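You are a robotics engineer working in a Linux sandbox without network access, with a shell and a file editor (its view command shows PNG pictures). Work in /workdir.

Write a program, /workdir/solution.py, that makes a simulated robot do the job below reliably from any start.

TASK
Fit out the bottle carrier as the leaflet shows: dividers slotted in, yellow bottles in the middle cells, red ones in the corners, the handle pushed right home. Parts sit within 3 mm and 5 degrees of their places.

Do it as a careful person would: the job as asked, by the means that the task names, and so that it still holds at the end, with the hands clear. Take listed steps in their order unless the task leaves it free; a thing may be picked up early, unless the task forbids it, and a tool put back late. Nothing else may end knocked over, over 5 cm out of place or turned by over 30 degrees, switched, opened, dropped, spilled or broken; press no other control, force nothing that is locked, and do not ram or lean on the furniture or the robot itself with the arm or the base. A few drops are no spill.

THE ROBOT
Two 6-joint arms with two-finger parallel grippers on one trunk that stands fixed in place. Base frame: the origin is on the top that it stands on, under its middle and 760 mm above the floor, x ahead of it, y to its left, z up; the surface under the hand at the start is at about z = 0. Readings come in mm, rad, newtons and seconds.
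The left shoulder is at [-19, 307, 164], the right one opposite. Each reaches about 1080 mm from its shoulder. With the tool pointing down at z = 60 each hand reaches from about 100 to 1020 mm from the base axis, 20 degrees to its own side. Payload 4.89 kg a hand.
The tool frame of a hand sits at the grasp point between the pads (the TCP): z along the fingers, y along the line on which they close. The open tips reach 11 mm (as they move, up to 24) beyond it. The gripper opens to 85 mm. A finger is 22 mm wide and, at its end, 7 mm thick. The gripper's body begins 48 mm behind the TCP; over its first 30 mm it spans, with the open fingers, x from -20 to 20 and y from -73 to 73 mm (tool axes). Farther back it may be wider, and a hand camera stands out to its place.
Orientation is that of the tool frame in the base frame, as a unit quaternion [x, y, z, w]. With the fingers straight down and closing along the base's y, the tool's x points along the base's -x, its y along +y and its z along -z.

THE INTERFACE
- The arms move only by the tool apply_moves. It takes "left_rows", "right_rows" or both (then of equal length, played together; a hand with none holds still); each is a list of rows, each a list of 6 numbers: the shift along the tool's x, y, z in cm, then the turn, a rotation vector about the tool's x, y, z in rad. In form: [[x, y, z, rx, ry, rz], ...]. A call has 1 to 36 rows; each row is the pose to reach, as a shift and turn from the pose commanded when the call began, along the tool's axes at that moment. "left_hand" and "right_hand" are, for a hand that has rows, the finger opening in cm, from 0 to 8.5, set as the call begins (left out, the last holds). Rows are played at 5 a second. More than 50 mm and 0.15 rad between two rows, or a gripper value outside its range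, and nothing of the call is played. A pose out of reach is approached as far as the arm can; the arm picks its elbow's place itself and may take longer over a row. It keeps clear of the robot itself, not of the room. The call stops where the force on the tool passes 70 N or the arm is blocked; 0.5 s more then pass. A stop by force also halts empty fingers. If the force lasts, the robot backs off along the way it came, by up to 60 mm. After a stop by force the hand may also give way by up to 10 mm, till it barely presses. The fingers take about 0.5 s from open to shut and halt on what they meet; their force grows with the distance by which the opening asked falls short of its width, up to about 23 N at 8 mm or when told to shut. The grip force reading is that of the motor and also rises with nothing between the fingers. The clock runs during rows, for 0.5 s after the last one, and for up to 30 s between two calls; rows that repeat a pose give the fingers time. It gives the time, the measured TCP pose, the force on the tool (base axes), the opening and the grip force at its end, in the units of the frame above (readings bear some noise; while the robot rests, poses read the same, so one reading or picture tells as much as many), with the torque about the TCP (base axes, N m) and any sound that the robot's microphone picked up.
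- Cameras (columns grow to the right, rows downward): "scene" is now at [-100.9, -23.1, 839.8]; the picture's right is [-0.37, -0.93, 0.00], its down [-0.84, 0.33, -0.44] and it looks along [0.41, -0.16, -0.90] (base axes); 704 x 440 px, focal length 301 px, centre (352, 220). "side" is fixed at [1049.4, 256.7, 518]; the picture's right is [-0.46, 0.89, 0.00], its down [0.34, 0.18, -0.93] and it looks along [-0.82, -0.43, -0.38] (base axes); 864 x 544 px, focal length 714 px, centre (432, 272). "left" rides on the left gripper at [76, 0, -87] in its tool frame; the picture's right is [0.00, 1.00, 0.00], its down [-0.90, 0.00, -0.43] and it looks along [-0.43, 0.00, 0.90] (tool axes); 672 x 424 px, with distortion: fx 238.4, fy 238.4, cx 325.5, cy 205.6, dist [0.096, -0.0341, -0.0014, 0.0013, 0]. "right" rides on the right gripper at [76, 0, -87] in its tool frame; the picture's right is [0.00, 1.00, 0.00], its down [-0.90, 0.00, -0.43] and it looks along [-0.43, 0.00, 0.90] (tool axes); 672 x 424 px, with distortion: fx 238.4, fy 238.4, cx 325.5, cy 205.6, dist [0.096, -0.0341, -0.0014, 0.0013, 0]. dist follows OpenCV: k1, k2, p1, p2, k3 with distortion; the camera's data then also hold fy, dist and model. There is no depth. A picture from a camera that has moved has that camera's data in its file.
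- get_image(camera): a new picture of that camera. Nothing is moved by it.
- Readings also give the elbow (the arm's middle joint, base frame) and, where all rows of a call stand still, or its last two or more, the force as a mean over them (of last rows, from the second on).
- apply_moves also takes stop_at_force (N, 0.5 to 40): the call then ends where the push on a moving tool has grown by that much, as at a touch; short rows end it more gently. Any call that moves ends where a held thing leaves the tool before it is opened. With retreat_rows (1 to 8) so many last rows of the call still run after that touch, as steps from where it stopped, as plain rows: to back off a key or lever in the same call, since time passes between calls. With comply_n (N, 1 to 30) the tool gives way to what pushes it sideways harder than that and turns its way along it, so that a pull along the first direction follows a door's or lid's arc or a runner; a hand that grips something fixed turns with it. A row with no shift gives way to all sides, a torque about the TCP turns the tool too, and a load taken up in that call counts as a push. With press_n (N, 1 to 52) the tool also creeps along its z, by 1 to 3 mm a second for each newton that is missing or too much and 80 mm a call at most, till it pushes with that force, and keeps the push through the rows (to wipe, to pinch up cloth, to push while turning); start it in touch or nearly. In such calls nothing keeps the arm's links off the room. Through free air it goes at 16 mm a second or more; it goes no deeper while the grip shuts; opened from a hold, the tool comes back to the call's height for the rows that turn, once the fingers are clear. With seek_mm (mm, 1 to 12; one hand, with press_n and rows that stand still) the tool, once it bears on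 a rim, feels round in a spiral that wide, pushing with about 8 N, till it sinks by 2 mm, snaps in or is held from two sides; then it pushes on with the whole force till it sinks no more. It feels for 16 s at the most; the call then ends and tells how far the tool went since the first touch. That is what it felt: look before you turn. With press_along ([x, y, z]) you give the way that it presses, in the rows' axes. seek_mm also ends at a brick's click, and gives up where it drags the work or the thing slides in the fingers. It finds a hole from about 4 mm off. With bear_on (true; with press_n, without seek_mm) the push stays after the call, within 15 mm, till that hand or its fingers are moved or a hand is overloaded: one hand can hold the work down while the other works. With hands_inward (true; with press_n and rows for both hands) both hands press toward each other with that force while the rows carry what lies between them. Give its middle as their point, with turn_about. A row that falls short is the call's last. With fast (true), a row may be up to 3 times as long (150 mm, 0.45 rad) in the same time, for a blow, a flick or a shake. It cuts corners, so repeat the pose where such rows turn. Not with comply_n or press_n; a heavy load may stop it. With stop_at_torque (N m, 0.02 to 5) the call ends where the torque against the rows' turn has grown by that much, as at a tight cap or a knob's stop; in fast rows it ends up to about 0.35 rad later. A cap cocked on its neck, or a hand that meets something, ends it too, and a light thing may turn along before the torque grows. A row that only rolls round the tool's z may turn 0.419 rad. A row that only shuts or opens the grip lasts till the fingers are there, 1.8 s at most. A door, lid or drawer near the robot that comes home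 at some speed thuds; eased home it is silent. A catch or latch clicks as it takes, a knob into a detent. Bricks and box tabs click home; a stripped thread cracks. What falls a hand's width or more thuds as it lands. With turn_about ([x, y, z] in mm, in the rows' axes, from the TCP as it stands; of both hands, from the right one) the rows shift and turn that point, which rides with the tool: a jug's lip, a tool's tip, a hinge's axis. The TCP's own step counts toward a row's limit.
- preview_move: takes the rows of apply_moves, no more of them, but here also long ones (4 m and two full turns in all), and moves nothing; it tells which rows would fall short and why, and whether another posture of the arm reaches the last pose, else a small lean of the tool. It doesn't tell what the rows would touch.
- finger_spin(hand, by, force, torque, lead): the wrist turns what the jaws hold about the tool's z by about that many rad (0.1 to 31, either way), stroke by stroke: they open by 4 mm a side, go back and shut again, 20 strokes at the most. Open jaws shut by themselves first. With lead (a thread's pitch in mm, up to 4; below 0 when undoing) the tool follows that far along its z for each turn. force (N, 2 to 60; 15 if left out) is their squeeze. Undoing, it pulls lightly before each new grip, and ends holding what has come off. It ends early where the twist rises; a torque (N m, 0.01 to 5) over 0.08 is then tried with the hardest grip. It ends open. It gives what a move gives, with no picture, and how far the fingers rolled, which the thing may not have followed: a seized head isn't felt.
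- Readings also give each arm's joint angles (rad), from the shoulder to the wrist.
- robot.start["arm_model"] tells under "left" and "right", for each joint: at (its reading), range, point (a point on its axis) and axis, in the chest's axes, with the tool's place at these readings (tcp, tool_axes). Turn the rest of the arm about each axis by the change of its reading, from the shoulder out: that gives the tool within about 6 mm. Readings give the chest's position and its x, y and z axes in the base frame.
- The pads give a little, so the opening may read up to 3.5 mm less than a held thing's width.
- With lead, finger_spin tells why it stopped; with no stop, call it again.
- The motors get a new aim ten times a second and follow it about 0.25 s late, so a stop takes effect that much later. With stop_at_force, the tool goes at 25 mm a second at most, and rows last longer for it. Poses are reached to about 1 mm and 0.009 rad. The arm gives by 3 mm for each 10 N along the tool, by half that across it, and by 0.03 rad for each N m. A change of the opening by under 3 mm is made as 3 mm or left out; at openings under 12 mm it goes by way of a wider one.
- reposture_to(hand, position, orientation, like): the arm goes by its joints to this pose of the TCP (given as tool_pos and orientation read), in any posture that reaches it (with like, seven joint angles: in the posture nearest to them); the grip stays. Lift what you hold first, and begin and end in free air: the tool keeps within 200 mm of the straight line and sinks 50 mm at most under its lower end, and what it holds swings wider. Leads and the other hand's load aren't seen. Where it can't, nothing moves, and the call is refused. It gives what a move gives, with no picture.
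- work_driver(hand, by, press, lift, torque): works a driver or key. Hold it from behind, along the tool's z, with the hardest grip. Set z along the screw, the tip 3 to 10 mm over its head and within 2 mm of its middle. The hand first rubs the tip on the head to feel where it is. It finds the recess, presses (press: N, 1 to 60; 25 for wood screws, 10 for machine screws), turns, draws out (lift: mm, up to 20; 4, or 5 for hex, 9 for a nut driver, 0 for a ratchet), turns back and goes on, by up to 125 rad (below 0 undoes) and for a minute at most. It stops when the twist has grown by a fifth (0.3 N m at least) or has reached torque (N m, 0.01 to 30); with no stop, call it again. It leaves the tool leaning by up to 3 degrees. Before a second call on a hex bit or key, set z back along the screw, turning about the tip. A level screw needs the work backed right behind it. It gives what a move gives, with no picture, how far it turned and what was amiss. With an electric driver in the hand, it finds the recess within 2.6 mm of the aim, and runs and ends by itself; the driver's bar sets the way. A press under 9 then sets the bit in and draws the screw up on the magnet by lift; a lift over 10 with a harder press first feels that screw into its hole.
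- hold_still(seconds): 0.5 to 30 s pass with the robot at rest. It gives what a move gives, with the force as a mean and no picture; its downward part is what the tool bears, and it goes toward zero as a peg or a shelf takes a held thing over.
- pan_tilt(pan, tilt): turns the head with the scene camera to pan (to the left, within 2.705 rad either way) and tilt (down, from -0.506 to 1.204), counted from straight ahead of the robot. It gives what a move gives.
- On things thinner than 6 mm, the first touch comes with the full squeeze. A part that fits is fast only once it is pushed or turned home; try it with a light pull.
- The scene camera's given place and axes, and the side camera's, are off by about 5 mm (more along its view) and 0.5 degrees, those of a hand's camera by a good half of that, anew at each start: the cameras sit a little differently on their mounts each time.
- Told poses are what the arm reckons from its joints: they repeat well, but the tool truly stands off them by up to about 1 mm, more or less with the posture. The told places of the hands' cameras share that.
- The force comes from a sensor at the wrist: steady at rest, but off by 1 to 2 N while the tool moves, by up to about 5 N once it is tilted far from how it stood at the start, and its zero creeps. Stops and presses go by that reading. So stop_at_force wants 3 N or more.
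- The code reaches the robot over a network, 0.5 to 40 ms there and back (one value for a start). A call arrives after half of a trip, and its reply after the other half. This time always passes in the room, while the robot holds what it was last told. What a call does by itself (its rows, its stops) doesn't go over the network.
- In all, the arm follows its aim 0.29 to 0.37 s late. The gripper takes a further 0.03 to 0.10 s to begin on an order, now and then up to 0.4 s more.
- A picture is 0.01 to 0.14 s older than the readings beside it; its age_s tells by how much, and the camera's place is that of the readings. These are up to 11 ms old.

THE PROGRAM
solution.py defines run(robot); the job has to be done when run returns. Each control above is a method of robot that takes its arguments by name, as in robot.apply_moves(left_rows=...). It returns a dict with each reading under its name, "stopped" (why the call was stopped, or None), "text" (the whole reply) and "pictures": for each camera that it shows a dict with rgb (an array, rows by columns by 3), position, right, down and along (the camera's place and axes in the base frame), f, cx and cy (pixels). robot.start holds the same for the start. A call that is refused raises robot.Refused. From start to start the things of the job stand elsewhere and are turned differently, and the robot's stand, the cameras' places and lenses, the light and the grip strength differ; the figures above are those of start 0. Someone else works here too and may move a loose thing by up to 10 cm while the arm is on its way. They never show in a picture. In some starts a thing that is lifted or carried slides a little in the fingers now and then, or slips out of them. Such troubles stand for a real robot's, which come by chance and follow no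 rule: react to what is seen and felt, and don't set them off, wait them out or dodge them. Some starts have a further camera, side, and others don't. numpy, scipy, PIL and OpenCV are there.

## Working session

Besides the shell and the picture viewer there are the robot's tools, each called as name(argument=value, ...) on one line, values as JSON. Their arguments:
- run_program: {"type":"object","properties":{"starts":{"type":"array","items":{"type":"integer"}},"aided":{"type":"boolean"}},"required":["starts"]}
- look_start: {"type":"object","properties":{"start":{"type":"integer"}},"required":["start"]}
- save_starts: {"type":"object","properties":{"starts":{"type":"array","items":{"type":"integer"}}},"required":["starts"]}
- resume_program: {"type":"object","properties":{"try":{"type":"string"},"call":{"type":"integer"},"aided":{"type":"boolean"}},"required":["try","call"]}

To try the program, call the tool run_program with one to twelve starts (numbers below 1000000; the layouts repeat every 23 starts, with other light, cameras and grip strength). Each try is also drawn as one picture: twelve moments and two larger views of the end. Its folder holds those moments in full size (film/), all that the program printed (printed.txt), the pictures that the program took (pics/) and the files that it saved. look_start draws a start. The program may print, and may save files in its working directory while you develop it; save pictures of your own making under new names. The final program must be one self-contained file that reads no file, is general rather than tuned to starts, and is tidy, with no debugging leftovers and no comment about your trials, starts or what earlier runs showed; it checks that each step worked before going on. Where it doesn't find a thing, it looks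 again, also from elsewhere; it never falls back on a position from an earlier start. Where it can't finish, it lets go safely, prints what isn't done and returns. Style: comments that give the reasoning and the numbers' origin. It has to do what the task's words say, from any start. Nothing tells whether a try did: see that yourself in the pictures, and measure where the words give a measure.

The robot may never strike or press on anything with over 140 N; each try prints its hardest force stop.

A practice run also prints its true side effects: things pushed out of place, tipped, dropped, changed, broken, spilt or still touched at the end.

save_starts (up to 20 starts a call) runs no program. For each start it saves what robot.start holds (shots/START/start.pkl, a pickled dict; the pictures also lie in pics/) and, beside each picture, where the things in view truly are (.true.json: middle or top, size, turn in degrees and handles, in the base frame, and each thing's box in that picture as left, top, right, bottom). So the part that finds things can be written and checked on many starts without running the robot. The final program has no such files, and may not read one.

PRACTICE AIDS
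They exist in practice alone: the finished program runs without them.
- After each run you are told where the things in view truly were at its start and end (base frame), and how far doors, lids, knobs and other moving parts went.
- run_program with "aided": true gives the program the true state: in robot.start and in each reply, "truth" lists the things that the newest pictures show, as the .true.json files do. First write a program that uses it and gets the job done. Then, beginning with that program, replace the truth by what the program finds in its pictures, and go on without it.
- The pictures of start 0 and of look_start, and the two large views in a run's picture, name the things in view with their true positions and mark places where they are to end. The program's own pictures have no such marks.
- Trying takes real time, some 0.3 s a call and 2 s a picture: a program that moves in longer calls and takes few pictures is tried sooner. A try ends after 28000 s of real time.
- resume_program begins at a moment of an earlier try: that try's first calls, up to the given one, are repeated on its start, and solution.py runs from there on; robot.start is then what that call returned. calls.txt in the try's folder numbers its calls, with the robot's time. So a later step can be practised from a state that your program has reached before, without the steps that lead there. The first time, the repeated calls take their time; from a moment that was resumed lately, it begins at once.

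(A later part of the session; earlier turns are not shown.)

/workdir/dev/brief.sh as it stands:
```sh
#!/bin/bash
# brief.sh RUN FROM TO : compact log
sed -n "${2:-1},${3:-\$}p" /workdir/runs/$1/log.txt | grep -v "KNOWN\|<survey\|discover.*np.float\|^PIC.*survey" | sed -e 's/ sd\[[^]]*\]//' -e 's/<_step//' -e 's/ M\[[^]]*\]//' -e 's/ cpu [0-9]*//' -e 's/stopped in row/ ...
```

run_program(starts=[21,3,30,31,24,43], aided=true)

```text
start 21: the program ran to its end; ended at 737 s after 330 calls; force stops 0; side effects: none; picture: runs/019_start21/film.png
truly, at the start (base frame, mm): long divider middle [372.0, 178.0, 52.0], turned -80.0 degrees; short divider middle [249.0, 167.0, 60.0], turned 10.0 degrees; short divider middle [264.0, 78.0, 60.0], turned 10.0 degrees; carrier handle middle [149.0, 138.0, 31.0], turned -170.0 degrees; small red bottle middle [306.0, -403.0, 97.0], turned -110.0 degrees; small yellow bottle middle [320.0, -496.0, 97.0], turned 143.0 degrees; small red bottle middle [328.0, -295.0, 97.0], turned -175.0 degrees; small red bottle middle [208.0, -487.0, 97.0], turned -110.0 degrees; small yellow bottle middle [217.0, -311.0, 97.0], turned -93.0 degrees; small red bottle middle [213.0, -399.0, 97.0], turned -76.0 degrees; bottle carrier middle [225.0, -117.0, 110.0], turned -90.0 degrees; bottle board middle [260.0, -401.0, 7.0], turned -93.0 degrees; bottle carrier leaflet middle [547.0, -463.0, 133.0], turned -88.0 degrees; glass middle [585.0, 80.0, 45.0], turned 159.0 degrees; divider board middle [268.0, 160.0, 19.0], turned -80.0 degrees; water carafe middle [610.0, 228.0, 105.0], turned 180.0 degrees
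truly, at the end (base frame, mm): long divider middle [225.0, -116.0, 46.0], turned -90.0 degrees; short divider middle [225.0, -83.0, 54.0], turned 0.0 degrees; short divider middle [225.0, -149.0, 54.0], turned 0.0 degrees; carrier handle middle [149.0, 138.0, 31.0], turned -170.0 degrees; small red bottle middle [259.0, -50.0, 91.0], turned -35.0 degrees; small yellow bottle middle [193.0, -115.0, 91.0], turned -127.0 degrees; small red bottle middle [259.0, -181.0, 91.0], turned -145.0 degrees; small red bottle middle [193.0, -51.0, 91.0], turned 176.0 degrees; small yellow bottle middle [257.0, -116.0, 91.0], turned -48.0 degrees; small red bottle middle [192.0, -181.0, 91.0], turned 16.0 degrees; divider board middle [268.0, 160.0, 19.0], turned -80.0 degrees; water carafe middle [610.0, 228.0, 105.0], turned 180.0 degrees; glass middle [585.0, 80.0, 45.0], turned 159.0 degrees; orange middle [520.0, 413.0, 38.0], turned -178.0 degrees; fruit bowl middle [555.0, 403.0, 36.0], turned 180.0 degrees; bottle carrier middle [225.0, -116.0, 110.0], turned -90.0 degrees
The handle: the fingers met something on their way down. Looking again.
The handle: the fingers met something on their way down. Looking again.
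The handle: the fingers met something on their way down. Looking again.
The handle: the fingers met something on their way down. Looking again.
The handle: the fingers met something on their way down. Looking again.
Stopped: the handle could not be put in.
Not done: handle.

start 3: the program ran to its end; ended at 642 s after 284 calls; force stops 0; side effects: none; picture: runs/019_start3/film.png
truly, at the start (base frame, mm): long divider middle [379.0, 182.0, 52.0], turned -84.0 degrees; short divider middle [256.0, 179.0, 60.0], turned 6.0 degrees; short divider middle [265.0, 90.0, 60.0], turned 6.0 degrees; carrier handle middle [154.0, 158.0, 31.0], turned -174.0 degrees; small red bottle middle [317.0, -387.0, 97.0], turned -107.0 degrees; small yellow bottle middle [313.0, -498.0, 97.0], turned 165.0 degrees; small red bottle middle [328.0, -287.0, 97.0], turned 82.0 degrees; small red bottle middle [223.0, -475.0, 97.0], turned -107.0 degrees; small yellow bottle middle [223.0, -299.0, 97.0], turned -90.0 degrees; small red bottle middle [223.0, -387.0, 97.0], turned -73.0 degrees; glass middle [569.0, 97.0, 45.0], turned 169.0 degrees; bottle carrier leaflet middle [541.0, -410.0, 133.0], turned -88.0 degrees; water carafe middle [610.0, 228.0, 105.0], turned 180.0 degrees; bottle carrier middle [225.0, -117.0, 110.0], turned -90.0 degrees; divider board middle [275.0, 171.0, 19.0], turned -84.0 degrees; bottle board middle [270.0, -387.0, 7.0], turned -90.0 degrees
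truly, at the end (base frame, mm): long divider middle [234.0, -115.0, 46.0], turned -91.0 degrees; short divider middle [235.0, -82.0, 54.0], turned -1.0 degrees; short divider middle [233.0, -148.0, 54.0], turned -1.0 degrees; carrier handle middle [233.0, -118.0, 200.0], turned -1.0 degrees; small red bottle middle [269.0, -50.0, 91.0], turned -33.0 degrees; small yellow bottle middle [200.0, -114.0, 91.0], turned -107.0 degrees; small red bottle middle [266.0, -182.0, 91.0], turned 111.0 degrees; small red bottle middle [203.0, -49.0, 91.0], turned 179.0 degrees; small yellow bottle middle [267.0, -116.0, 91.0], turned -48.0 degrees; small red bottle middle [199.0, -180.0, 91.0], turned -17.0 degrees
The carrier is fitted out.

start 30: the program ran to its end; ended at 455 s after 194 calls; force stops 0; side effects: none; picture: runs/019_start30/film.png
truly, at the start (base frame, mm): long divider middle [391.0, 151.0, 52.0], turned -90.0 degrees; short divider middle [268.0, 162.0, 60.0], turned 0.0 degrees; short divider middle [267.0, 72.0, 60.0], turned 0.0 degrees; carrier handle middle [164.0, 151.0, 31.0], turned 180.0 degrees; small red bottle middle [319.0, -408.0, 97.0], turned -107.0 degrees; small yellow bottle middle [319.0, -496.0, 97.0], turned -90.0 degrees; small red bottle middle [309.0, -291.0, 97.0], turned 170.0 degrees; small red bottle middle [225.0, -497.0, 97.0], turned -107.0 degrees; small yellow bottle middle [224.0, -321.0, 97.0], turned -90.0 degrees; small red bottle middle [225.0, -409.0, 97.0], turned -73.0 degrees; glass middle [600.0, 77.0, 45.0], turned 179.0 degrees; bottle carrier leaflet middle [551.0, -459.0, 133.0], turned -91.0 degrees; bottle board middle [272.0, -408.0, 7.0], turned -90.0 degrees; water carafe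 middle [610.0, 228.0, 105.0], turned 180.0 degrees; bottle carrier middle [225.0, -117.0, 110.0], turned -90.0 degrees; divider board middle [286.0, 152.0, 19.0], turned -90.0 degrees
truly, at the end (base frame, mm): long divider middle [225.0, -117.0, 46.0], turned -90.0 degrees; short divider middle [225.0, -84.0, 54.0], turned 0.0 degrees; short divider middle [226.0, -150.0, 54.0], turned 0.0 degrees; carrier handle middle [164.0, 151.0, 31.0], turned 180.0 degrees; small red bottle middle [319.0, -408.0, 97.0], turned -107.0 degrees; small yellow bottle middle [118.0, -42.0, 28.0], turned 4.0 degrees; small red bottle middle [309.0, -291.0, 97.0], turned 170.0 degrees; small red bottle middle [225.0, -497.0, 97.0], turned -107.0 degrees; small yellow bottle middle [258.0, -118.0, 91.0], turned -48.0 degrees; small red bottle middle [225.0, -409.0, 97.0], turned -73.0 degrees; divider board middle [286.0, 152.0, 19.0], turned -90.0 degrees; water carafe middle [610.0, 228.0, 105.0], turned 180.0 degrees; glass middle [600.0, 77.0, 45.0], turned 179.0 degrees; orange middle [520.0, 413.0, 38.0], turned -177.0 degrees; fruit bowl middle [555.0, 403.0, 36.0], turned -180.0 degrees; bottle carrier middle [225.0, -117.0, 110.0], turned -90.0 degrees
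The yellow bottle: it slipped from the fingers. Looking again.
The yellow bottle: there is no room to take the fallen bottle. Looking again.
The yellow bottle: there is no room to take the fallen bottle. Looking again.
The yellow bottle: there is no room to take the fallen bottle. Looking again.
The yellow bottle: there is no room to take the fallen bottle. Looking again.
Stopped: the yellow bottle could not be put in.
Not done: yellow bottle, red bottle, red bottle, red bottle, red bottle, handle.

start 31: the program ran to its end; ended at 612 s after 270 calls; force stops 0; side effects: none; picture: runs/019_start31/film.png
truly, at the start (base frame, mm): long divider middle [390.0, 268.0, 52.0], turned -91.0 degrees; short divider middle [267.0, 280.0, 60.0], turned -1.0 degrees; short divider middle [266.0, 190.0, 60.0], turned -1.0 degrees; carrier handle middle [164.0, 270.0, 31.0], turned 179.0 degrees; small red bottle middle [309.0, -303.0, 97.0], turned -105.0 degrees; small yellow bottle middle [311.0, -392.0, 97.0], turned -89.0 degrees; small red bottle middle [286.0, -207.0, 97.0], turned -170.0 degrees; small red bottle middle [197.0, -394.0, 97.0], turned 160.0 degrees; small yellow bottle middle [213.0, -218.0, 97.0], turned -89.0 degrees; small red bottle middle [215.0, -306.0, 97.0], turned -72.0 degrees; bottle carrier leaflet middle [551.0, -374.0, 133.0], turned -92.0 degrees; glass middle [556.0, 220.0, 45.0], turned 163.0 degrees; water carafe middle [610.0, 328.0, 105.0], turned 180.0 degrees; bottle carrier middle [225.0, -17.0, 110.0], turned -90.0 degrees; bottle board middle [262.0, -305.0, 7.0], turned -89.0 degrees; divider board middle [285.0, 269.0, 19.0], turned -91.0 degrees
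truly, at the end (base frame, mm): long divider middle [225.0, -15.0, 46.0], turned -90.0 degrees; short divider middle [225.0, 18.0, 54.0], turned 0.0 degrees; short divider middle [225.0, -48.0, 54.0], turned 0.0 degrees; carrier handle middle [225.0, -18.0, 199.0], turned 0.0 degrees; small red bottle middle [257.0, 50.0, 91.0], turned -45.0 degrees; small yellow bottle middle [192.0, -14.0, 91.0], turned -13.0 degrees; small red bottle middle [258.0, -80.0, 91.0], turned -140.0 degrees; small red bottle middle [191.0, 50.0, 91.0], turned 11.0 degrees; small yellow bottle middle [258.0, -15.0, 91.0], turned -58.0 degrees; small red bottle middle [192.0, -80.0, 91.0], turned 5.0 degrees
The carrier is fitted out.

start 24: the program ran to its end; ended at 624 s after 271 calls; force stops 0; side effects: none; picture: runs/019_start24/film.png
truly, at the start (base frame, mm): long divider middle [376.0, 225.0, 52.0], turned -87.0 degrees; short divider middle [252.0, 228.0, 60.0], turned 3.0 degrees; short divider middle [257.0, 138.0, 60.0], turned 3.0 degrees; carrier handle middle [149.0, 212.0, 31.0], turned -177.0 degrees; small red bottle middle [310.0, -344.0, 97.0], turned -104.0 degrees; small yellow bottle middle [315.0, -431.0, 97.0], turned -87.0 degrees; small red bottle middle [306.0, -256.0, 97.0], turned -70.0 degrees; small red bottle middle [221.0, -437.0, 97.0], turned -104.0 degrees; small yellow bottle middle [212.0, -261.0, 97.0], turned -87.0 degrees; small red bottle middle [217.0, -349.0, 97.0], turned -70.0 degrees; bottle carrier leaflet middle [549.0, -395.0, 133.0], turned -91.0 degrees; glass middle [591.0, 160.0, 45.0], turned 171.0 degrees; water carafe middle [610.0, 278.0, 105.0], turned 180.0 degrees; divider board middle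 [271.0, 219.0, 19.0], turned -87.0 degrees; bottle board middle [264.0, -346.0, 7.0], turned -87.0 degrees
truly, at the end (base frame, mm): long divider middle [225.0, -67.0, 46.0], turned -90.0 degrees; short divider middle [225.0, -34.0, 54.0], turned 0.0 degrees; short divider middle [225.0, -99.0, 54.0], turned 0.0 degrees; carrier handle middle [225.0, -69.0, 199.0], turned -180.0 degrees; small red bottle middle [258.0, 1.0, 91.0], turned -44.0 degrees; small yellow bottle middle [191.0, -66.0, 91.0], turned -11.0 degrees; small red bottle middle [258.0, -132.0, 91.0], turned -39.0 degrees; small red bottle middle [190.0, -2.0, 91.0], turned 61.0 degrees; small yellow bottle middle [258.0, -66.0, 91.0], turned -56.0 degrees; small red bottle middle [191.0, -132.0, 91.0], turned 41.0 degrees
The carrier is fitted out.

start 43: the program ran to its end; ended at 653 s after 272 calls; force stops 0; side effects: none; picture: runs/019_start43/film.png
truly, at the start (base frame, mm): long divider middle [385.0, 146.0, 52.0], turned -92.0 degrees; short divider middle [263.0, 161.0, 60.0], turned -2.0 degrees; short divider middle [259.0, 71.0, 60.0], turned -2.0 degrees; carrier handle middle [159.0, 154.0, 31.0], turned 178.0 degrees; small red bottle middle [311.0, -397.0, 97.0], turned -104.0 degrees; small yellow bottle middle [315.0, -485.0, 97.0], turned -87.0 degrees; small red bottle middle [307.0, -309.0, 97.0], turned -70.0 degrees; small red bottle middle [222.0, -490.0, 97.0], turned -104.0 degrees; small yellow bottle middle [213.0, -314.0, 97.0], turned -87.0 degrees; small red bottle middle [217.0, -402.0, 97.0], turned -70.0 degrees; glass middle [574.0, 112.0, 45.0], turned -171.0 degrees; water carafe middle [610.0, 228.0, 105.0], turned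 180.0 degrees; bottle carrier middle [225.0, -117.0, 110.0], turned -90.0 degrees; bottle board middle [264.0, -400.0, 7.0], turned -87.0 degrees; bottle carrier leaflet middle [546.0, -434.0, 133.0], turned -88.0 degrees
truly, at the end (base frame, mm): long divider middle [225.0, -116.0, 46.0], turned -90.0 degrees; short divider middle [225.0, -84.0, 54.0], turned 0.0 degrees; short divider middle [225.0, -150.0, 54.0], turned 0.0 degrees; carrier handle middle [225.0, -120.0, 199.0], turned 0.0 degrees; small red bottle middle [259.0, -50.0, 91.0], turned -29.0 degrees; small yellow bottle middle [193.0, -115.0, 91.0], turned 3.0 degrees; small red bottle middle [258.0, -183.0, 91.0], turned -41.0 degrees; small red bottle middle [191.0, -53.0, 91.0], turned -164.0 degrees; small yellow bottle middle [257.0, -116.0, 91.0], turned -42.0 degrees; small red bottle middle [192.0, -183.0, 91.0], turned -10.0 degrees
The carrier is fitted out.
```

```bash
cd /workdir; grep -n "STEP\|>>>" runs/019_start21/log.txt | tail -12; n=$(grep -n "STEP ('handle" runs/019_start21/log.txt | cut -d: -f1); W=220 dev/brief.sh 019_start21 $n $((n+50))
```

```text
367:=== STEP ('bottle', 'red') [66.0, 33.0, 8.0]
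434:=== STEP ('bottle', 'red') [66.0, -33.0, 8.0]
503:=== STEP ('bottle', 'red') [-66.0, 33.0, 8.0]
573:=== STEP ('bottle', 'red') [-66.0, -33.0, 8.0]
627:=== STEP ('handle', None) [-117.0, 0.0, 199.0]
639:>>> The handle: the fingers met something on their way down. Looking again.
678:>>> The handle: the fingers met something on their way down. Looking again.
717:>>> The handle: the fingers met something on their way down. Looking again.
756:>>> The handle: the fingers met something on their way down. Looking again.
795:>>> The handle: the fingers met something on their way down. Looking again.
824:>>> Stopped: the handle could not be put in.
825:>>> Not done: handle.
=== STEP ('handle',None) [-117.0,0.0,199.0]
CHOSE handle [149.0,138.0,30.0] 5.7 ('left',[-11.0,3.0,158.0],'lean',18.0)
  r t520.2 n23 f p[399.4,-284.0,730.7] F[-1.2,0.4,-1.4] w46.4 travel<park<travel 
  l t524.2 n17 f p[157.6,103.1,267.6] F[1.7,0.8,1.2] w39.9 travel<take 
PIC 079_review left review<take
   f handle s0.88 n124 [0.3,-0.1,-0.0,-0.1] ERR[0.2,0.2,-0.6] tilt 90/90.0 refit
   f handle s0.88 n124 [0.4,-0.5,-0.1,-0.1] ERR[0.3,-0.2,-0.7] tilt 90/90.0 refit
  l t532.5 n10 f8.0 p[158.2,103.1,96.7] F[0.1,0.4,1.3] w39.9 take 
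PIC 080_review left review<take
   f handle s0.90 n120 [-0.4,-0.0,-0.0,-0.0] ERR[-0.2,0.2,-0.6] tilt 90/90.0 refit
   f handle s0.91 n120 [-0.4,0.0,-0.0,-0.0] ERR[-0.2,0.2,-0.6] tilt 90/90.0 refit
  l t536.3 n8 f8.0 p[157.8,102.4,43.5] F[0.9,0.3,1.1] w39.9 take row 8: TOUCH
>>> The handle: the fingers met something on their way down. Looking again.
  l t537.9 n4 f p[157.8,102.4,43.5] F[1.0,0.6,0.5] w54.7 grip<let_go 
  l t540.9 n12 f p[157.8,102.3,268.1] F[1.1,0.3,-0.3] w54.7 rise<let_go 
  l t546.9 n17 f p[401.1,285.8,729.8] F[0.2,2.2,3.1] w54.7 travel<park<look_down 
   f carrier s0.72 n481 [0.0,-1.1,-0.6,-0.0]  refit
  r t557.1 n15 f p[400.0,-285.6,730.4] F[-0.7,0.5,-0.9] w46.4 travel<park<travel 
   f carrier s0.72 n481 [0.0,-1.1,-0.6,-0.0] ERR[0.8,-2.3,-1.0] tilt 0/0.0 dyaw 0.2 refit
CHOSE handle [148.0,138.0,30.0] 5.7 ('left',[-11.0,3.0,158.0],'lean',18.0)
  l t567.6 n15 f p[158.1,101.6,267.3] F[1.7,1.0,-0.1] w39.9 travel<take 
PIC 086_review left review<take
   f handle s0.88 n124 [1.3,0.1,-0.1,-0.4] ERR[0.4,-0.4,-0.8] tilt 90/90.0 refit
   f handle s0.88 n124 [1.5,-0.1,-0.1,-0.4] ERR[0.6,-0.5,-0.8] tilt 90/90.0 refit
  l t576.0 n10 f8.0 p[159.1,101.9,96.5] F[0.7,-0.3,0.0] w39.9 take 
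PIC 087_review left review<take
   f handle s0.90 n120 [-0.5,-0.1,0.1,-0.1] ERR[-0.0,-0.4,-0.7] tilt 90/90.0 refit
   f handle s0.89 n120 [-0.5,-0.3,0.1,-0.1] ERR[-0.0,-0.6,-0.7] tilt 90/90.0 refit
  l t579.8 n8 f8.0 p[159.0,101.8,43.5] F[1.7,0.4,1.7] w39.9 take row 8: TOUCH
```

View /workdir/runs/019_start21/film.png

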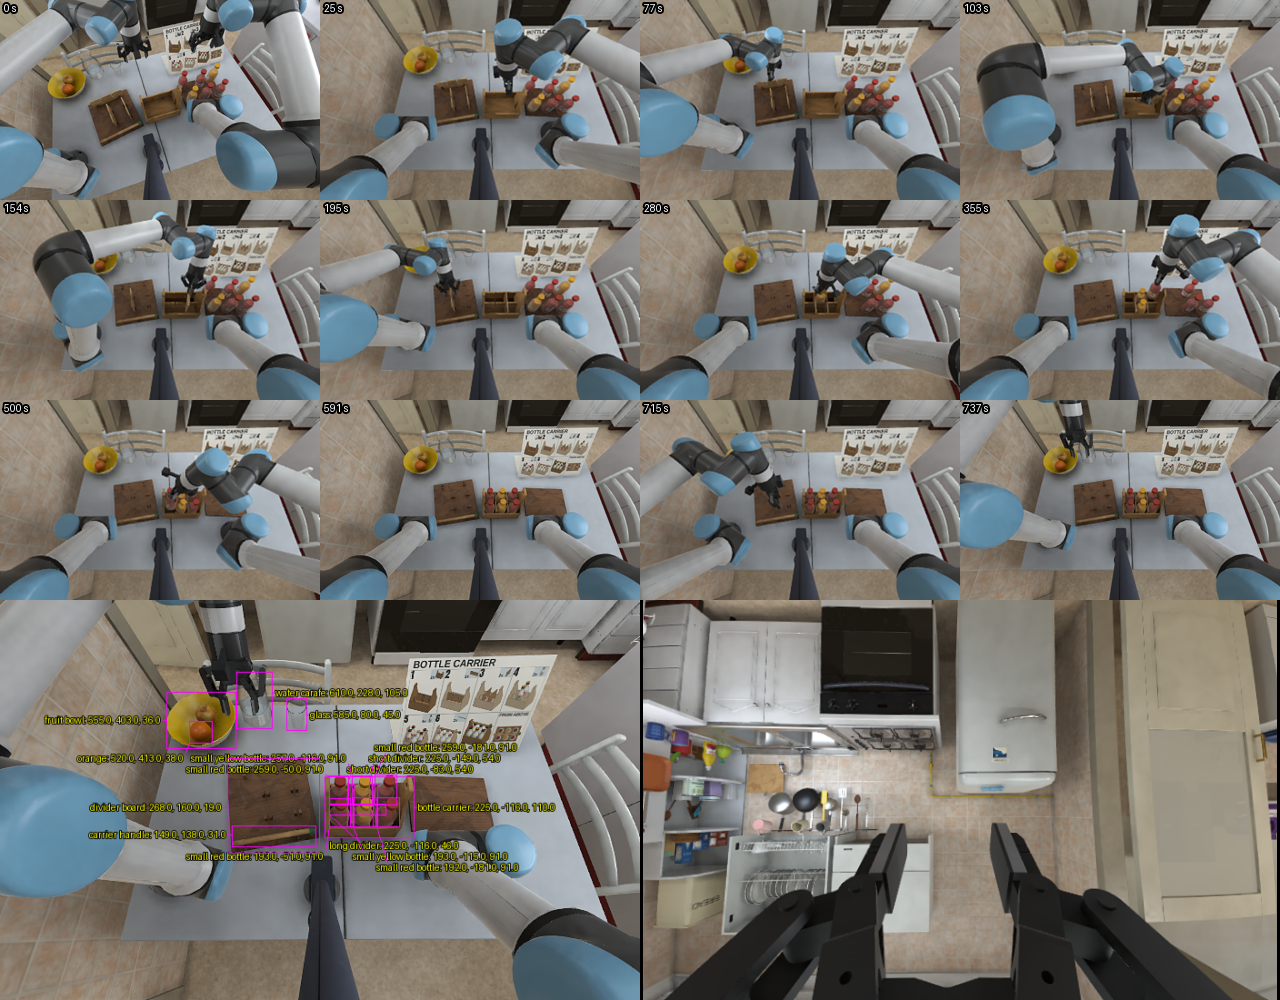

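```bash
cd /workdir; n=$(grep -n "slipped" runs/019_start30/log.txt | head -1 | cut -d: -f1); W=260 dev/brief.sh 019_start30 $((n-22)) $((n+30)); grep KNOWN runs/019_start30/log.txt | tail -11
```

```text
      discover fallen bottle 1 None
   f bottle s0.64 n140 [0.7,0.5,-0.1] ERR[-0.3,0.6,-0.2] tilt 0/0.0 refit
   f bottle s0.58 n140 [0.9,0.6,-0.1] ERR[-0.1,0.8,-0.2] tilt 0/0.0 refit
  r t307.5 n7 f8.0 p[318.2,-495.3,232.2] F[-0.4,-0.9,0.2] w51.9 take 
PIC 041_review right review<take
   f bottle s0.58 n149 [0.1,-0.1,-0.3] ERR[-0.1,1.7,-1.0] tilt 0/0.0 refit
   f bottle s0.59 n149 [0.2,-0.0,-0.3] ERR[-0.1,1.7,-1.0] tilt 0/0.0 refit
   f bottle s0.47 n130 [0.1,0.2,-0.4] ERR[-0.4,0.7,-0.6] tilt 0/0.0 refit
   f bottle s0.50 n131 [0.3,0.3,-0.4] ERR[-0.2,0.7,-0.7] tilt 0/0.0 refit
      discover bottle 1 (0.49,131,[318.8,-407.2,96.1])
      discover bottle 1 None
      discover fallen bottle 1 None
      discover fallen bottle 1 None
   f bottle s0.61 n68 [0.3,0.1,0.0] ERR[-0.4,1.5,0.3] tilt 0/0.0 refit
   f bottle s0.61 n69 [0.4,0.1,0.0] ERR[-0.3,1.6,0.3] tilt 0/0.0 refit
   f bottle s0.61 n158 [0.1,0.1,-0.1] ERR[-0.2,0.8,-0.3] tilt 0/0.0 refit
   f bottle s0.62 n158 [0.1,0.1,-0.1] ERR[-0.1,0.8,-0.3] tilt 0/0.0 refit
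  r t313.2 n8 f8.0 p[318.1,-495.5,177.0] F[-0.7,0.0,0.0] w51.9 take 
  r t314.9 n4 f p[318.0,-495.5,177.2] F[-1.1,-0.1,1.0] w26.7 grip<shut<take 
  r t316.9 n7 f p[319.1,-494.7,216.3] F[-0.4,-0.7,-4.6] w26.7 take 
  r t319.5 n10 f p[318.7,-495.2,400.8] F[-0.4,-1.1,-4.6] w26.7 take 
  r t324.3 n22 f p[208.5,-120.9,400.8] F[-0.6,-0.3,-0.7] w0.0 travel<carry<arrive row 20: the held thing left the tool; the commanded pose is now the measured one
>>> The yellow bottle: it slipped from the fingers. Looking again.
  r t329.0 n13 f p[400.0,-285.2,730.6] F[2.8,-0.3,0.9] w0.0 travel<park<look_down 
   f carrier s0.88 n517 [9.3,4.9,0.1,0.3]  refit
  r t339.4 n15 f p[400.1,-286.8,730.1] F[1.7,-0.9,0.6] w0.0 travel<park<travel 
   f carrier s0.88 n517 [9.3,4.9,0.1,0.3] ERR[9.3,5.1,0.2] tilt 0/0.0 dyaw -0.0 refit
      discover bottle 5 None
      discover bottle 5 None
   KNOWN carrier None [225.1, -116.8, 110.1] 
   KNOWN long None [225.1, -116.8, 45.6] seated
   KNOWN short None [224.9, -149.8, 54.1] seated
   KNOWN short None [225.2, -83.8, 54.1] seated
   KNOWN bottle yellow [258.1, -117.0, 90.6] seated
   KNOWN bottle red [224.1, -496.2, 96.2] 
   KNOWN bottle red [309.0, -291.6, 97.3] 
   KNOWN bottle red [318.4, -408.0, 96.7] 
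   KNOWN bottle red [224.2, -408.0, 96.6] 
   KNOWN handle None [163.9, 150.7, 31.6] 
   KNOWN bottle yellow [118.1, -41.8, 28.4] 
```

View /workdir/runs/019_start30/film.png

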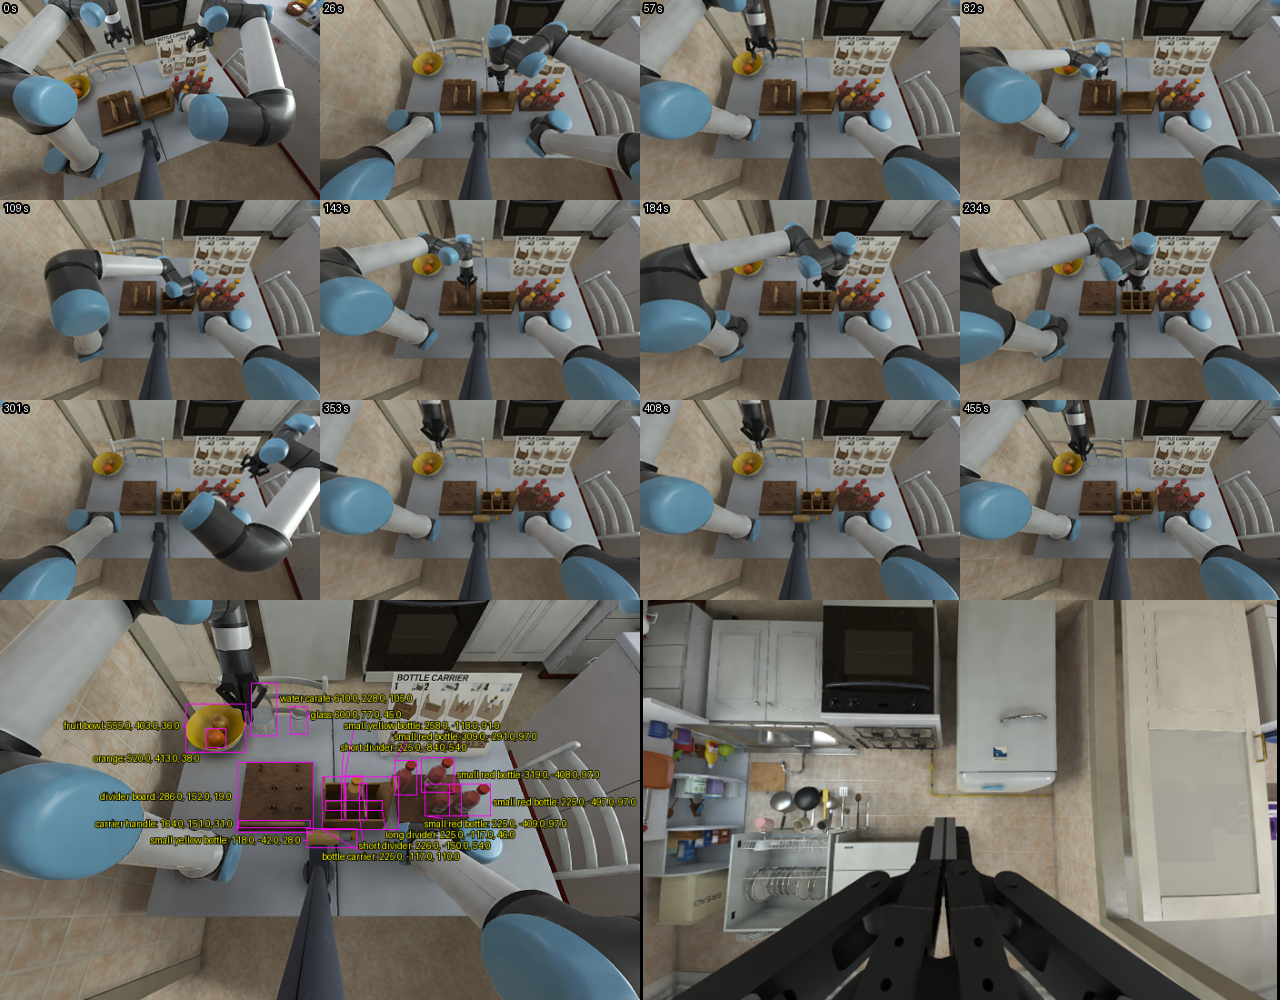

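```bash
cd /workdir; n=$(grep -n "STEP ('handle" runs/019_start3/log.txt | cut -d: -f1); W=200 dev/brief.sh 019_start3 $n
```

```text
=== STEP ('handle',None) [-117.0,0.0,199.0]
CHOSE handle [153.0,158.0,31.0] 6.5 ('left',[-11.0,3.0,158.0],'lean',18.0)
  r t555.0 n23 f p[401.2,-283.9,730.4] F[-1.0,0.6,-1.2] w46.4 travel<park<travel 
  l t559.2 n17 f p[160.7,121.5,267.3] F[0.1,-1.0,0.3] w40.0 travel<take 
PIC 084_review left review<take
   f handle s0.86 n124 [-0.0,0.2,-0.1,-0.0] ERR[-0.9,-0.0,0.3] tilt 90/90.0 refit
   f handle s0.86 n123 [-0.1,0.6,-0.0,-0.1] ERR[-1.0,0.4,0.4] tilt 90/90.0 refit
  l t567.6 n10 f8.0 p[160.8,120.9,97.1] F[0.0,-0.8,0.6] w40.0 take 
PIC 085_review left review<take
   f handle s0.82 n118 [0.0,-0.0,0.1,0.1] ERR[-0.9,-0.1,0.4] tilt 90/90.0 refit
   f handle s0.82 n118 [0.0,0.1,0.1,0.1] ERR[-0.9,0.1,0.4] tilt 90/90.0 refit
  l t571.5 n8 f8.0 p[160.7,120.9,43.2] F[0.0,-0.2,4.2] w40.0 take 
  l t573.2 n4 f p[160.7,121.1,42.7] F[0.2,-1.2,1.2] w15.6 grip<shut<take 
  l t575.3 n7 f p[160.2,121.4,82.4] F[0.5,-0.9,-0.3] w15.6 take 
  l t577.9 n9 f p[159.4,121.4,262.1] F[0.6,-0.8,-0.4] w15.6 take 
  l t580.8 n11 f p[231.1,-213.4,292.8] F[0.0,-0.6,0.1] w15.6 travel<carry<arrive 
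PIC 086_sight left sight<arrive
   f handle s0.64 n105 [-0.2,-0.7,-0.3,0.0,0.2,-0.1] ERR[-0.7,-0.6,0.4] tilt 90/90.3 measure_load
   f handle s0.69 n104 [-1.7,-0.7,0.5,0.0,0.5,-0.1] ERR[-0.7,-2.2,0.2] tilt 90/90.7 measure_load
   f carrier s0.68 n199 [-0.8,-0.1,-0.2,-0.0] ERR[-0.9,1.0,0.4] tilt 0/0.0 dyaw -0.3 refit
   f carrier s0.67 n200 [-1.1,-0.2,-0.2,0.2] ERR[-1.2,0.9,0.4] tilt 0/0.0 dyaw -0.1 refit
  l t589.9 n11 f6 p[227.5,-391.6,262.3] F[0.3,-0.7,0.0] w15.6 leg<advance 
PIC 087_sight left sight<leg<advance
   f handle s0.69 n104 [-0.1,-0.4,-0.1,0.0,0.1,0.1] ERR[-0.7,-2.5,0.5] tilt 90/90.1 measure_load
   f handle s0.69 n104 [-0.4,-0.4,0.0,0.0,0.2,0.1] ERR[-0.7,-2.9,0.5] tilt 90/90.2 measure_load
   f carrier s0.00 n0 [0.0,0.0,0.0,0.0] sd0.0 ERR[-0.9,1.0,0.4] tilt 0/0.0 dyaw -0.3 refit
   f carrier s0.00 n0 [0.0,0.0,0.0,0.0] sd0.0 ERR[-0.9,1.0,0.4] tilt 0/0.0 dyaw -0.3 refit
  l t593.6 n8 f6 p[227.4,-392.7,210.9] F[-0.4,-0.7,0.4] w15.6 leg<advance 
PIC 088_sight left sight<leg<advance
   f handle s0.75 n105 [-0.1,0.4,0.1,0.0,0.2,0.1] ERR[-0.4,-2.8,0.1] tilt 90/90.3 measure_load
   f handle s0.75 n105 [-0.8,0.4,0.3,0.0,0.3,0.0] ERR[-0.4,-3.5,0.1] tilt 90/90.5 measure_load
   f carrier s0.00 n0 [0.0,0.0,0.0,0.0] sd0.0 ERR[-0.9,1.0,0.4] tilt 0/0.0 dyaw -0.3 refit
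   f carrier s0.00 n0 [0.0,0.0,0.0,0.0] sd0.0 ERR[-0.9,1.0,0.4] tilt 0/0.0 dyaw -0.3 refit
  l t596.8 n7 f6 p[227.9,-356.6,211.3] F[0.2,-1.6,1.5] w15.6 leg<advance 
PIC 089_sight left sight<leg<advance
   f handle s0.73 n104 [-0.1,-0.0,-0.1,-0.0,0.2,-0.0] ERR[-0.9,-2.7,0.7] tilt 90/90.5 measure_load
   f handle s0.73 n104 [-0.5,-0.0,0.0,-0.0,0.3,-0.0] ERR[-0.9,-3.1,0.7] tilt 90/90.6 measure_load
   f carrier s0.00 n0 [0.0,0.0,0.0,0.0] sd0.0 ERR[-0.9,1.0,0.4] tilt 0/0.0 dyaw -0.3 refit
   f carrier s0.00 n0 [0.0,0.0,0.0,0.0] sd0.0 ERR[-0.9,1.0,0.4] tilt 0/0.0 dyaw -0.3 refit
  l t603.1 n9 f6 p[230.9,-240.1,211.3] F[0.7,-3.2,3.9] w15.6 leg<advance 
PIC 090_sight left sight<leg<advance
   f handle s0.81 n90 [-0.1,-0.1,-0.0,0.0,0.6,-0.0] ERR[-1.2,-2.4,-0.2] tilt 90/90.5 measure_load
   f handle s0.83 n90 [-0.8,-0.1,0.2,-0.0,0.8,-0.0] ERR[-1.2,-3.1,-0.2] tilt 90/90.7 measure_load
   f carrier s0.69 n130 [-0.1,-0.1,-0.1,0.2] ERR[-1.0,0.9,0.3] tilt 0/0.0 dyaw -0.1 refit
   f carrier s0.70 n129 [-0.1,-0.1,-0.1,0.2] ERR[-1.1,0.9,0.3] tilt 0/0.0 dyaw -0.0 refit
  l t605.5 n4 f p[230.9,-239.8,211.3] F[-0.3,-1.5,0.5] w40.4 grip<release 
  l t607.5 n6 f p[231.2,-240.1,267.6] F[0.1,-1.1,-0.6] w40.4 rise 
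  l t611.4 n16 f p[233.0,-130.2,300.4] F[0.1,-1.4,0.4] w40.4 travel<push_home<settle 
PIC 091_push_home left push_home<settle
  l t615.4 n16 f p[232.7,-129.9,300.1] F[-0.3,-0.8,0.3] w40.4 travel<push_home<settle 
PIC 092_push_home left push_home<settle
   f carrier s0.73 n373 [-0.1,-0.6,-0.4,-0.2] ERR[-1.2,0.3,-0.1] tilt 0/0.0 dyaw -0.3 refit
   f carrier s0.75 n373 [-0.1,-0.7,-0.4,-0.2] ERR[-1.2,0.2,-0.1] tilt 0/0.0 dyaw -0.3 refit
   f handle s0.55 n222 [-1.0,0.2,-0.0,0.7,0.2] ERR[-1.8,-41.7,-1.4] tilt 90/90.7 push_home
   f handle s0.73 n248 [-3.1,0.0,0.2,-0.5,0.0] ERR[-1.1,0.4,-1.0] tilt 90/89.5 push_home
   f handle s0.50 n274 [4.2,0.1,0.1,-0.1,0.1] ERR[-0.4,33.0,-1.1] tilt 90/89.9 push_home
   f handle s0.44 n289 [20.8,0.1,0.1,-0.2,0.0] ERR[0.1,52.5,-1.4] tilt 90/89.8 push_home
CHOSE handle [231.0,-203.0,199.0] 11.9 ('left',[-12.0,0.0,48.0],'lean',1.0)
  l t617.8 n5 f p[232.2,-129.6,279.7] F[0.0,-0.6,0.5] w32.4 travel<push_home<settle 
  l t621.5 n5 f8.0 p[232.6,-129.5,210.2] F[-0.1,-1.1,0.5] w32.0 push_home<settle 
  l t623.2 n4 f p[232.9,-129.5,210.2] F[0.4,-1.3,0.5] w15.6 grip<shut<push_home 
  l t626.6 n8 f6 p[233.0,-82.6,210.7] F[1.0,-2.1,0.1] w15.6 leg<advance<push_home 
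PIC 093_sight left sight<leg<advance
   f handle s0.53 n71 [-0.0,-0.3,-0.0,0.0,-0.2,-0.1] ERR[-0.6,0.4,-0.9] tilt 90/89.7 measure_load
   f handle s0.59 n71 [-0.2,-0.3,0.7,0.0,-1.0,-0.1] ERR[-0.7,0.1,-0.6] tilt 90/88.9 measure_load
   f carrier s0.59 n238 [0.2,0.2,0.2,0.1] ERR[-1.0,0.5,0.1] tilt 0/0.0 dyaw -0.2 refit
   f carrier s0.59 n238 [0.2,0.2,0.2,0.1] ERR[-1.0,0.5,0.1] tilt 0/0.0 dyaw -0.2 refit
  l t629.2 n7 f6 p[234.7,-62.3,211.0] F[-0.4,-1.0,-0.7] w15.6 leg<advance<push_home row 7: TOUCH
PIC 094_sight left sight<leg<advance
   f handle s0.61 n53 [0.0,-0.5,-0.2,0.0,0.0,0.1] ERR[-0.5,-0.4,-1.0] tilt 90/89.6 measure_load
   f handle s0.65 n53 [0.0,-0.5,-1.0,0.0,0.2,0.1] ERR[-0.5,-0.4,-0.4] tilt 90/89.8 measure_load
   f carrier s0.65 n293 [-0.0,-0.6,0.4,-0.0] ERR[-1.0,-0.2,0.5] tilt 0/0.0 dyaw -0.2 refit
   f carrier s0.65 n293 [-0.0,-0.6,0.3,-0.0] ERR[-1.0,-0.2,0.4] tilt 0/0.0 dyaw -0.2 refit
  l t631.5 n7 f12 p[235.2,-47.8,211.4] F[0.3,-2.9,-3.2] w15.6 leg<advance<push_home 
  l t633.2 n8 f8.0 p[235.2,-44.8,211.3] F[0.2,-0.1,-3.2] w15.6 leg<advance<push_home row 6: TOUCH
PIC 095_sight left sight<leg<advance
   f handle s0.63 n55 [-0.2,-0.2,-0.3,0.0,-0.1,0.0] ERR[-1.2,-0.1,-0.4] tilt 90/89.6 measure_load
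   f handle s0.61 n53 [-0.3,-0.2,-0.8,0.0,-0.4,0.1] ERR[-1.3,-0.2,0.4] tilt 90/89.3 measure_load
   f carrier s0.67 n292 [-0.1,0.9,0.1,-0.0] ERR[-1.1,-0.3,0.6] tilt 0/0.0 dyaw -0.2 refit
   f carrier s0.67 n293 [-0.1,1.0,0.2,-0.0] ERR[-1.1,-0.2,0.7] tilt 0/0.0 dyaw -0.2 refit
  l t635.1 n4 f p[235.2,-45.5,212.8] F[0.0,-1.2,-0.1] w32.4 grip<release<push_home 
  l t637.1 n6 f p[235.0,-45.5,268.7] F[-0.3,-0.9,-0.2] w32.4 rise<push_home<settle 
PIC 096_shows left shows<settle
   f carrier s0.65 n356 [0.1,-0.0,-0.1,-0.0] ERR[-1.0,-0.3,0.5] tilt 0/0.0 dyaw -0.2 refit
   f carrier s0.65 n356 [0.1,-0.0,-0.1,-0.0] ERR[-1.0,-0.3,0.5] tilt 0/0.0 dyaw -0.2 refit
   f handle s0.78 n104 [-0.3,0.6,-0.6] ERR[-0.3,-0.5,-1.3] tilt 90/90.0 shows
SETTLED True
  l t641.6 n18 f p[398.9,284.4,732.0] F[-0.5,-1.0,0.8] w32.4 travel<park 
>>> The carrier is fitted out.
```

```bash
cd /workdir; W=210 dev/brief.sh 019_start3 1 | grep -n "STEP\|TOUCH\|>>>\|PRESSED" | head -60; for r in 21 3 30 31 24 43; do echo $r; grep -c TOUCH runs/019_start$r/log.txt; done
```

```text
6:=== STEP ('long',None) [0.0,0.0,8.0]
53:  l t110.8 n6 f8.0 p[225.0,-116.8,83.5] F[-0.1,0.1,1.3] w6.0 leg<advance row 5: TOUCH
62:  l t125.5 n7 f12 p[223.8,-116.5,106.7] F[-0.3,-0.1,1.6] w0.0 press<press_down<settle row 7: TOUCH
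64:PRESSED -0.29999999999998295
66:=== STEP ('short',None) [33.0,0.0,8.0]
114:  l t172.1 n6 f8.0 p[250.2,-148.3,108.2] F[-0.2,-0.5,1.3] w6.0 leg<advance row 6: TOUCH
123:  l t186.8 n7 f12 p[224.1,-148.4,123.8] F[0.0,0.0,1.7] w0.0 press<press_down<settle row 7: TOUCH
125:PRESSED -0.19999999999997442
127:=== STEP ('short',None) [-33.0,0.0,8.0]
171:  l t232.9 n6 f8.0 p[245.9,-83.3,122.9] F[-0.3,0.0,1.0] w6.0 leg<advance row 6: TOUCH
179:  l t238.5 n6 f8.0 p[245.7,-83.3,123.0] F[-0.8,-0.6,1.4] w6.0 leg<advance row 5: TOUCH
187:  l t244.1 n6 f8.0 p[244.2,-83.6,122.7] F[-1.1,0.8,1.1] w6.0 leg<advance row 4: TOUCH
194:  l t248.7 n7 f14 p[243.5,-82.9,122.6] F[-0.5,-0.3,1.3] w6.0 leg<advance row 7: TOUCH
201:  l t252.9 n7 f14 p[243.7,-84.1,122.1] F[0.0,-0.2,1.7] w6.0 leg<advance row 7: TOUCH
208:  l t257.2 n7 f14 p[247.8,-83.9,122.2] F[-0.6,0.6,1.4] w6.0 leg<advance row 7: TOUCH
217:  l t271.8 n7 f12 p[233.6,-84.4,123.6] F[0.0,-0.1,1.8] w0.0 press<press_down<settle row 7: TOUCH
219:PRESSED -0.39999999999993463
221:=== STEP ('bottle','yellow') [0.0,33.0,8.0]
276:  r t317.9 n9 f8.0 p[267.5,-115.7,174.1] F[0.2,0.6,-2.6] w26.8 leg<advance row 5: TOUCH
289:=== STEP ('bottle','yellow') [0.0,-33.0,8.0]
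344:  r t363.5 n9 f8.0 p[201.2,-114.1,170.4] F[-0.3,0.5,-2.4] w26.8 leg<advance row 5: TOUCH
357:=== STEP ('bottle','red') [66.0,33.0,8.0]
412:  r t406.8 n9 f8.0 p[266.0,-182.9,169.9] F[0.4,0.3,-2.8] w26.8 leg<advance row 5: TOUCH
426:=== STEP ('bottle','red') [66.0,-33.0,8.0]
473:  r t451.1 n9 f8.0 p[199.8,-180.4,170.2] F[0.9,0.6,-3.6] w26.8 leg<advance row 5: TOUCH
486:=== STEP ('bottle','red') [-66.0,33.0,8.0]
538:  r t499.1 n9 f8.0 p[268.8,-50.8,171.2] F[-0.1,0.3,-2.5] w26.8 leg<advance row 6: TOUCH
551:=== STEP ('bottle','red') [-66.0,-33.0,8.0]
591:  r t545.0 n8 f8.0 p[203.9,-47.1,170.0] F[-1.0,0.0,-2.3] w26.8 leg<advance row 6: TOUCH
604:=== STEP ('handle',None) [-117.0,0.0,199.0]
671:  l t629.2 n7 f6 p[234.7,-62.3,211.0] F[-0.4,-1.0,-0.7] w15.6 leg<advance<push_home row 7: TOUCH
678:  l t633.2 n8 f8.0 p[235.2,-44.8,211.3] F[0.2,-0.1,-3.2] w15.6 leg<advance<push_home row 6: TOUCH
692:>>> The carrier is fitted out.
21
17
3
19
30
7
31
13
24
14
43
14
```

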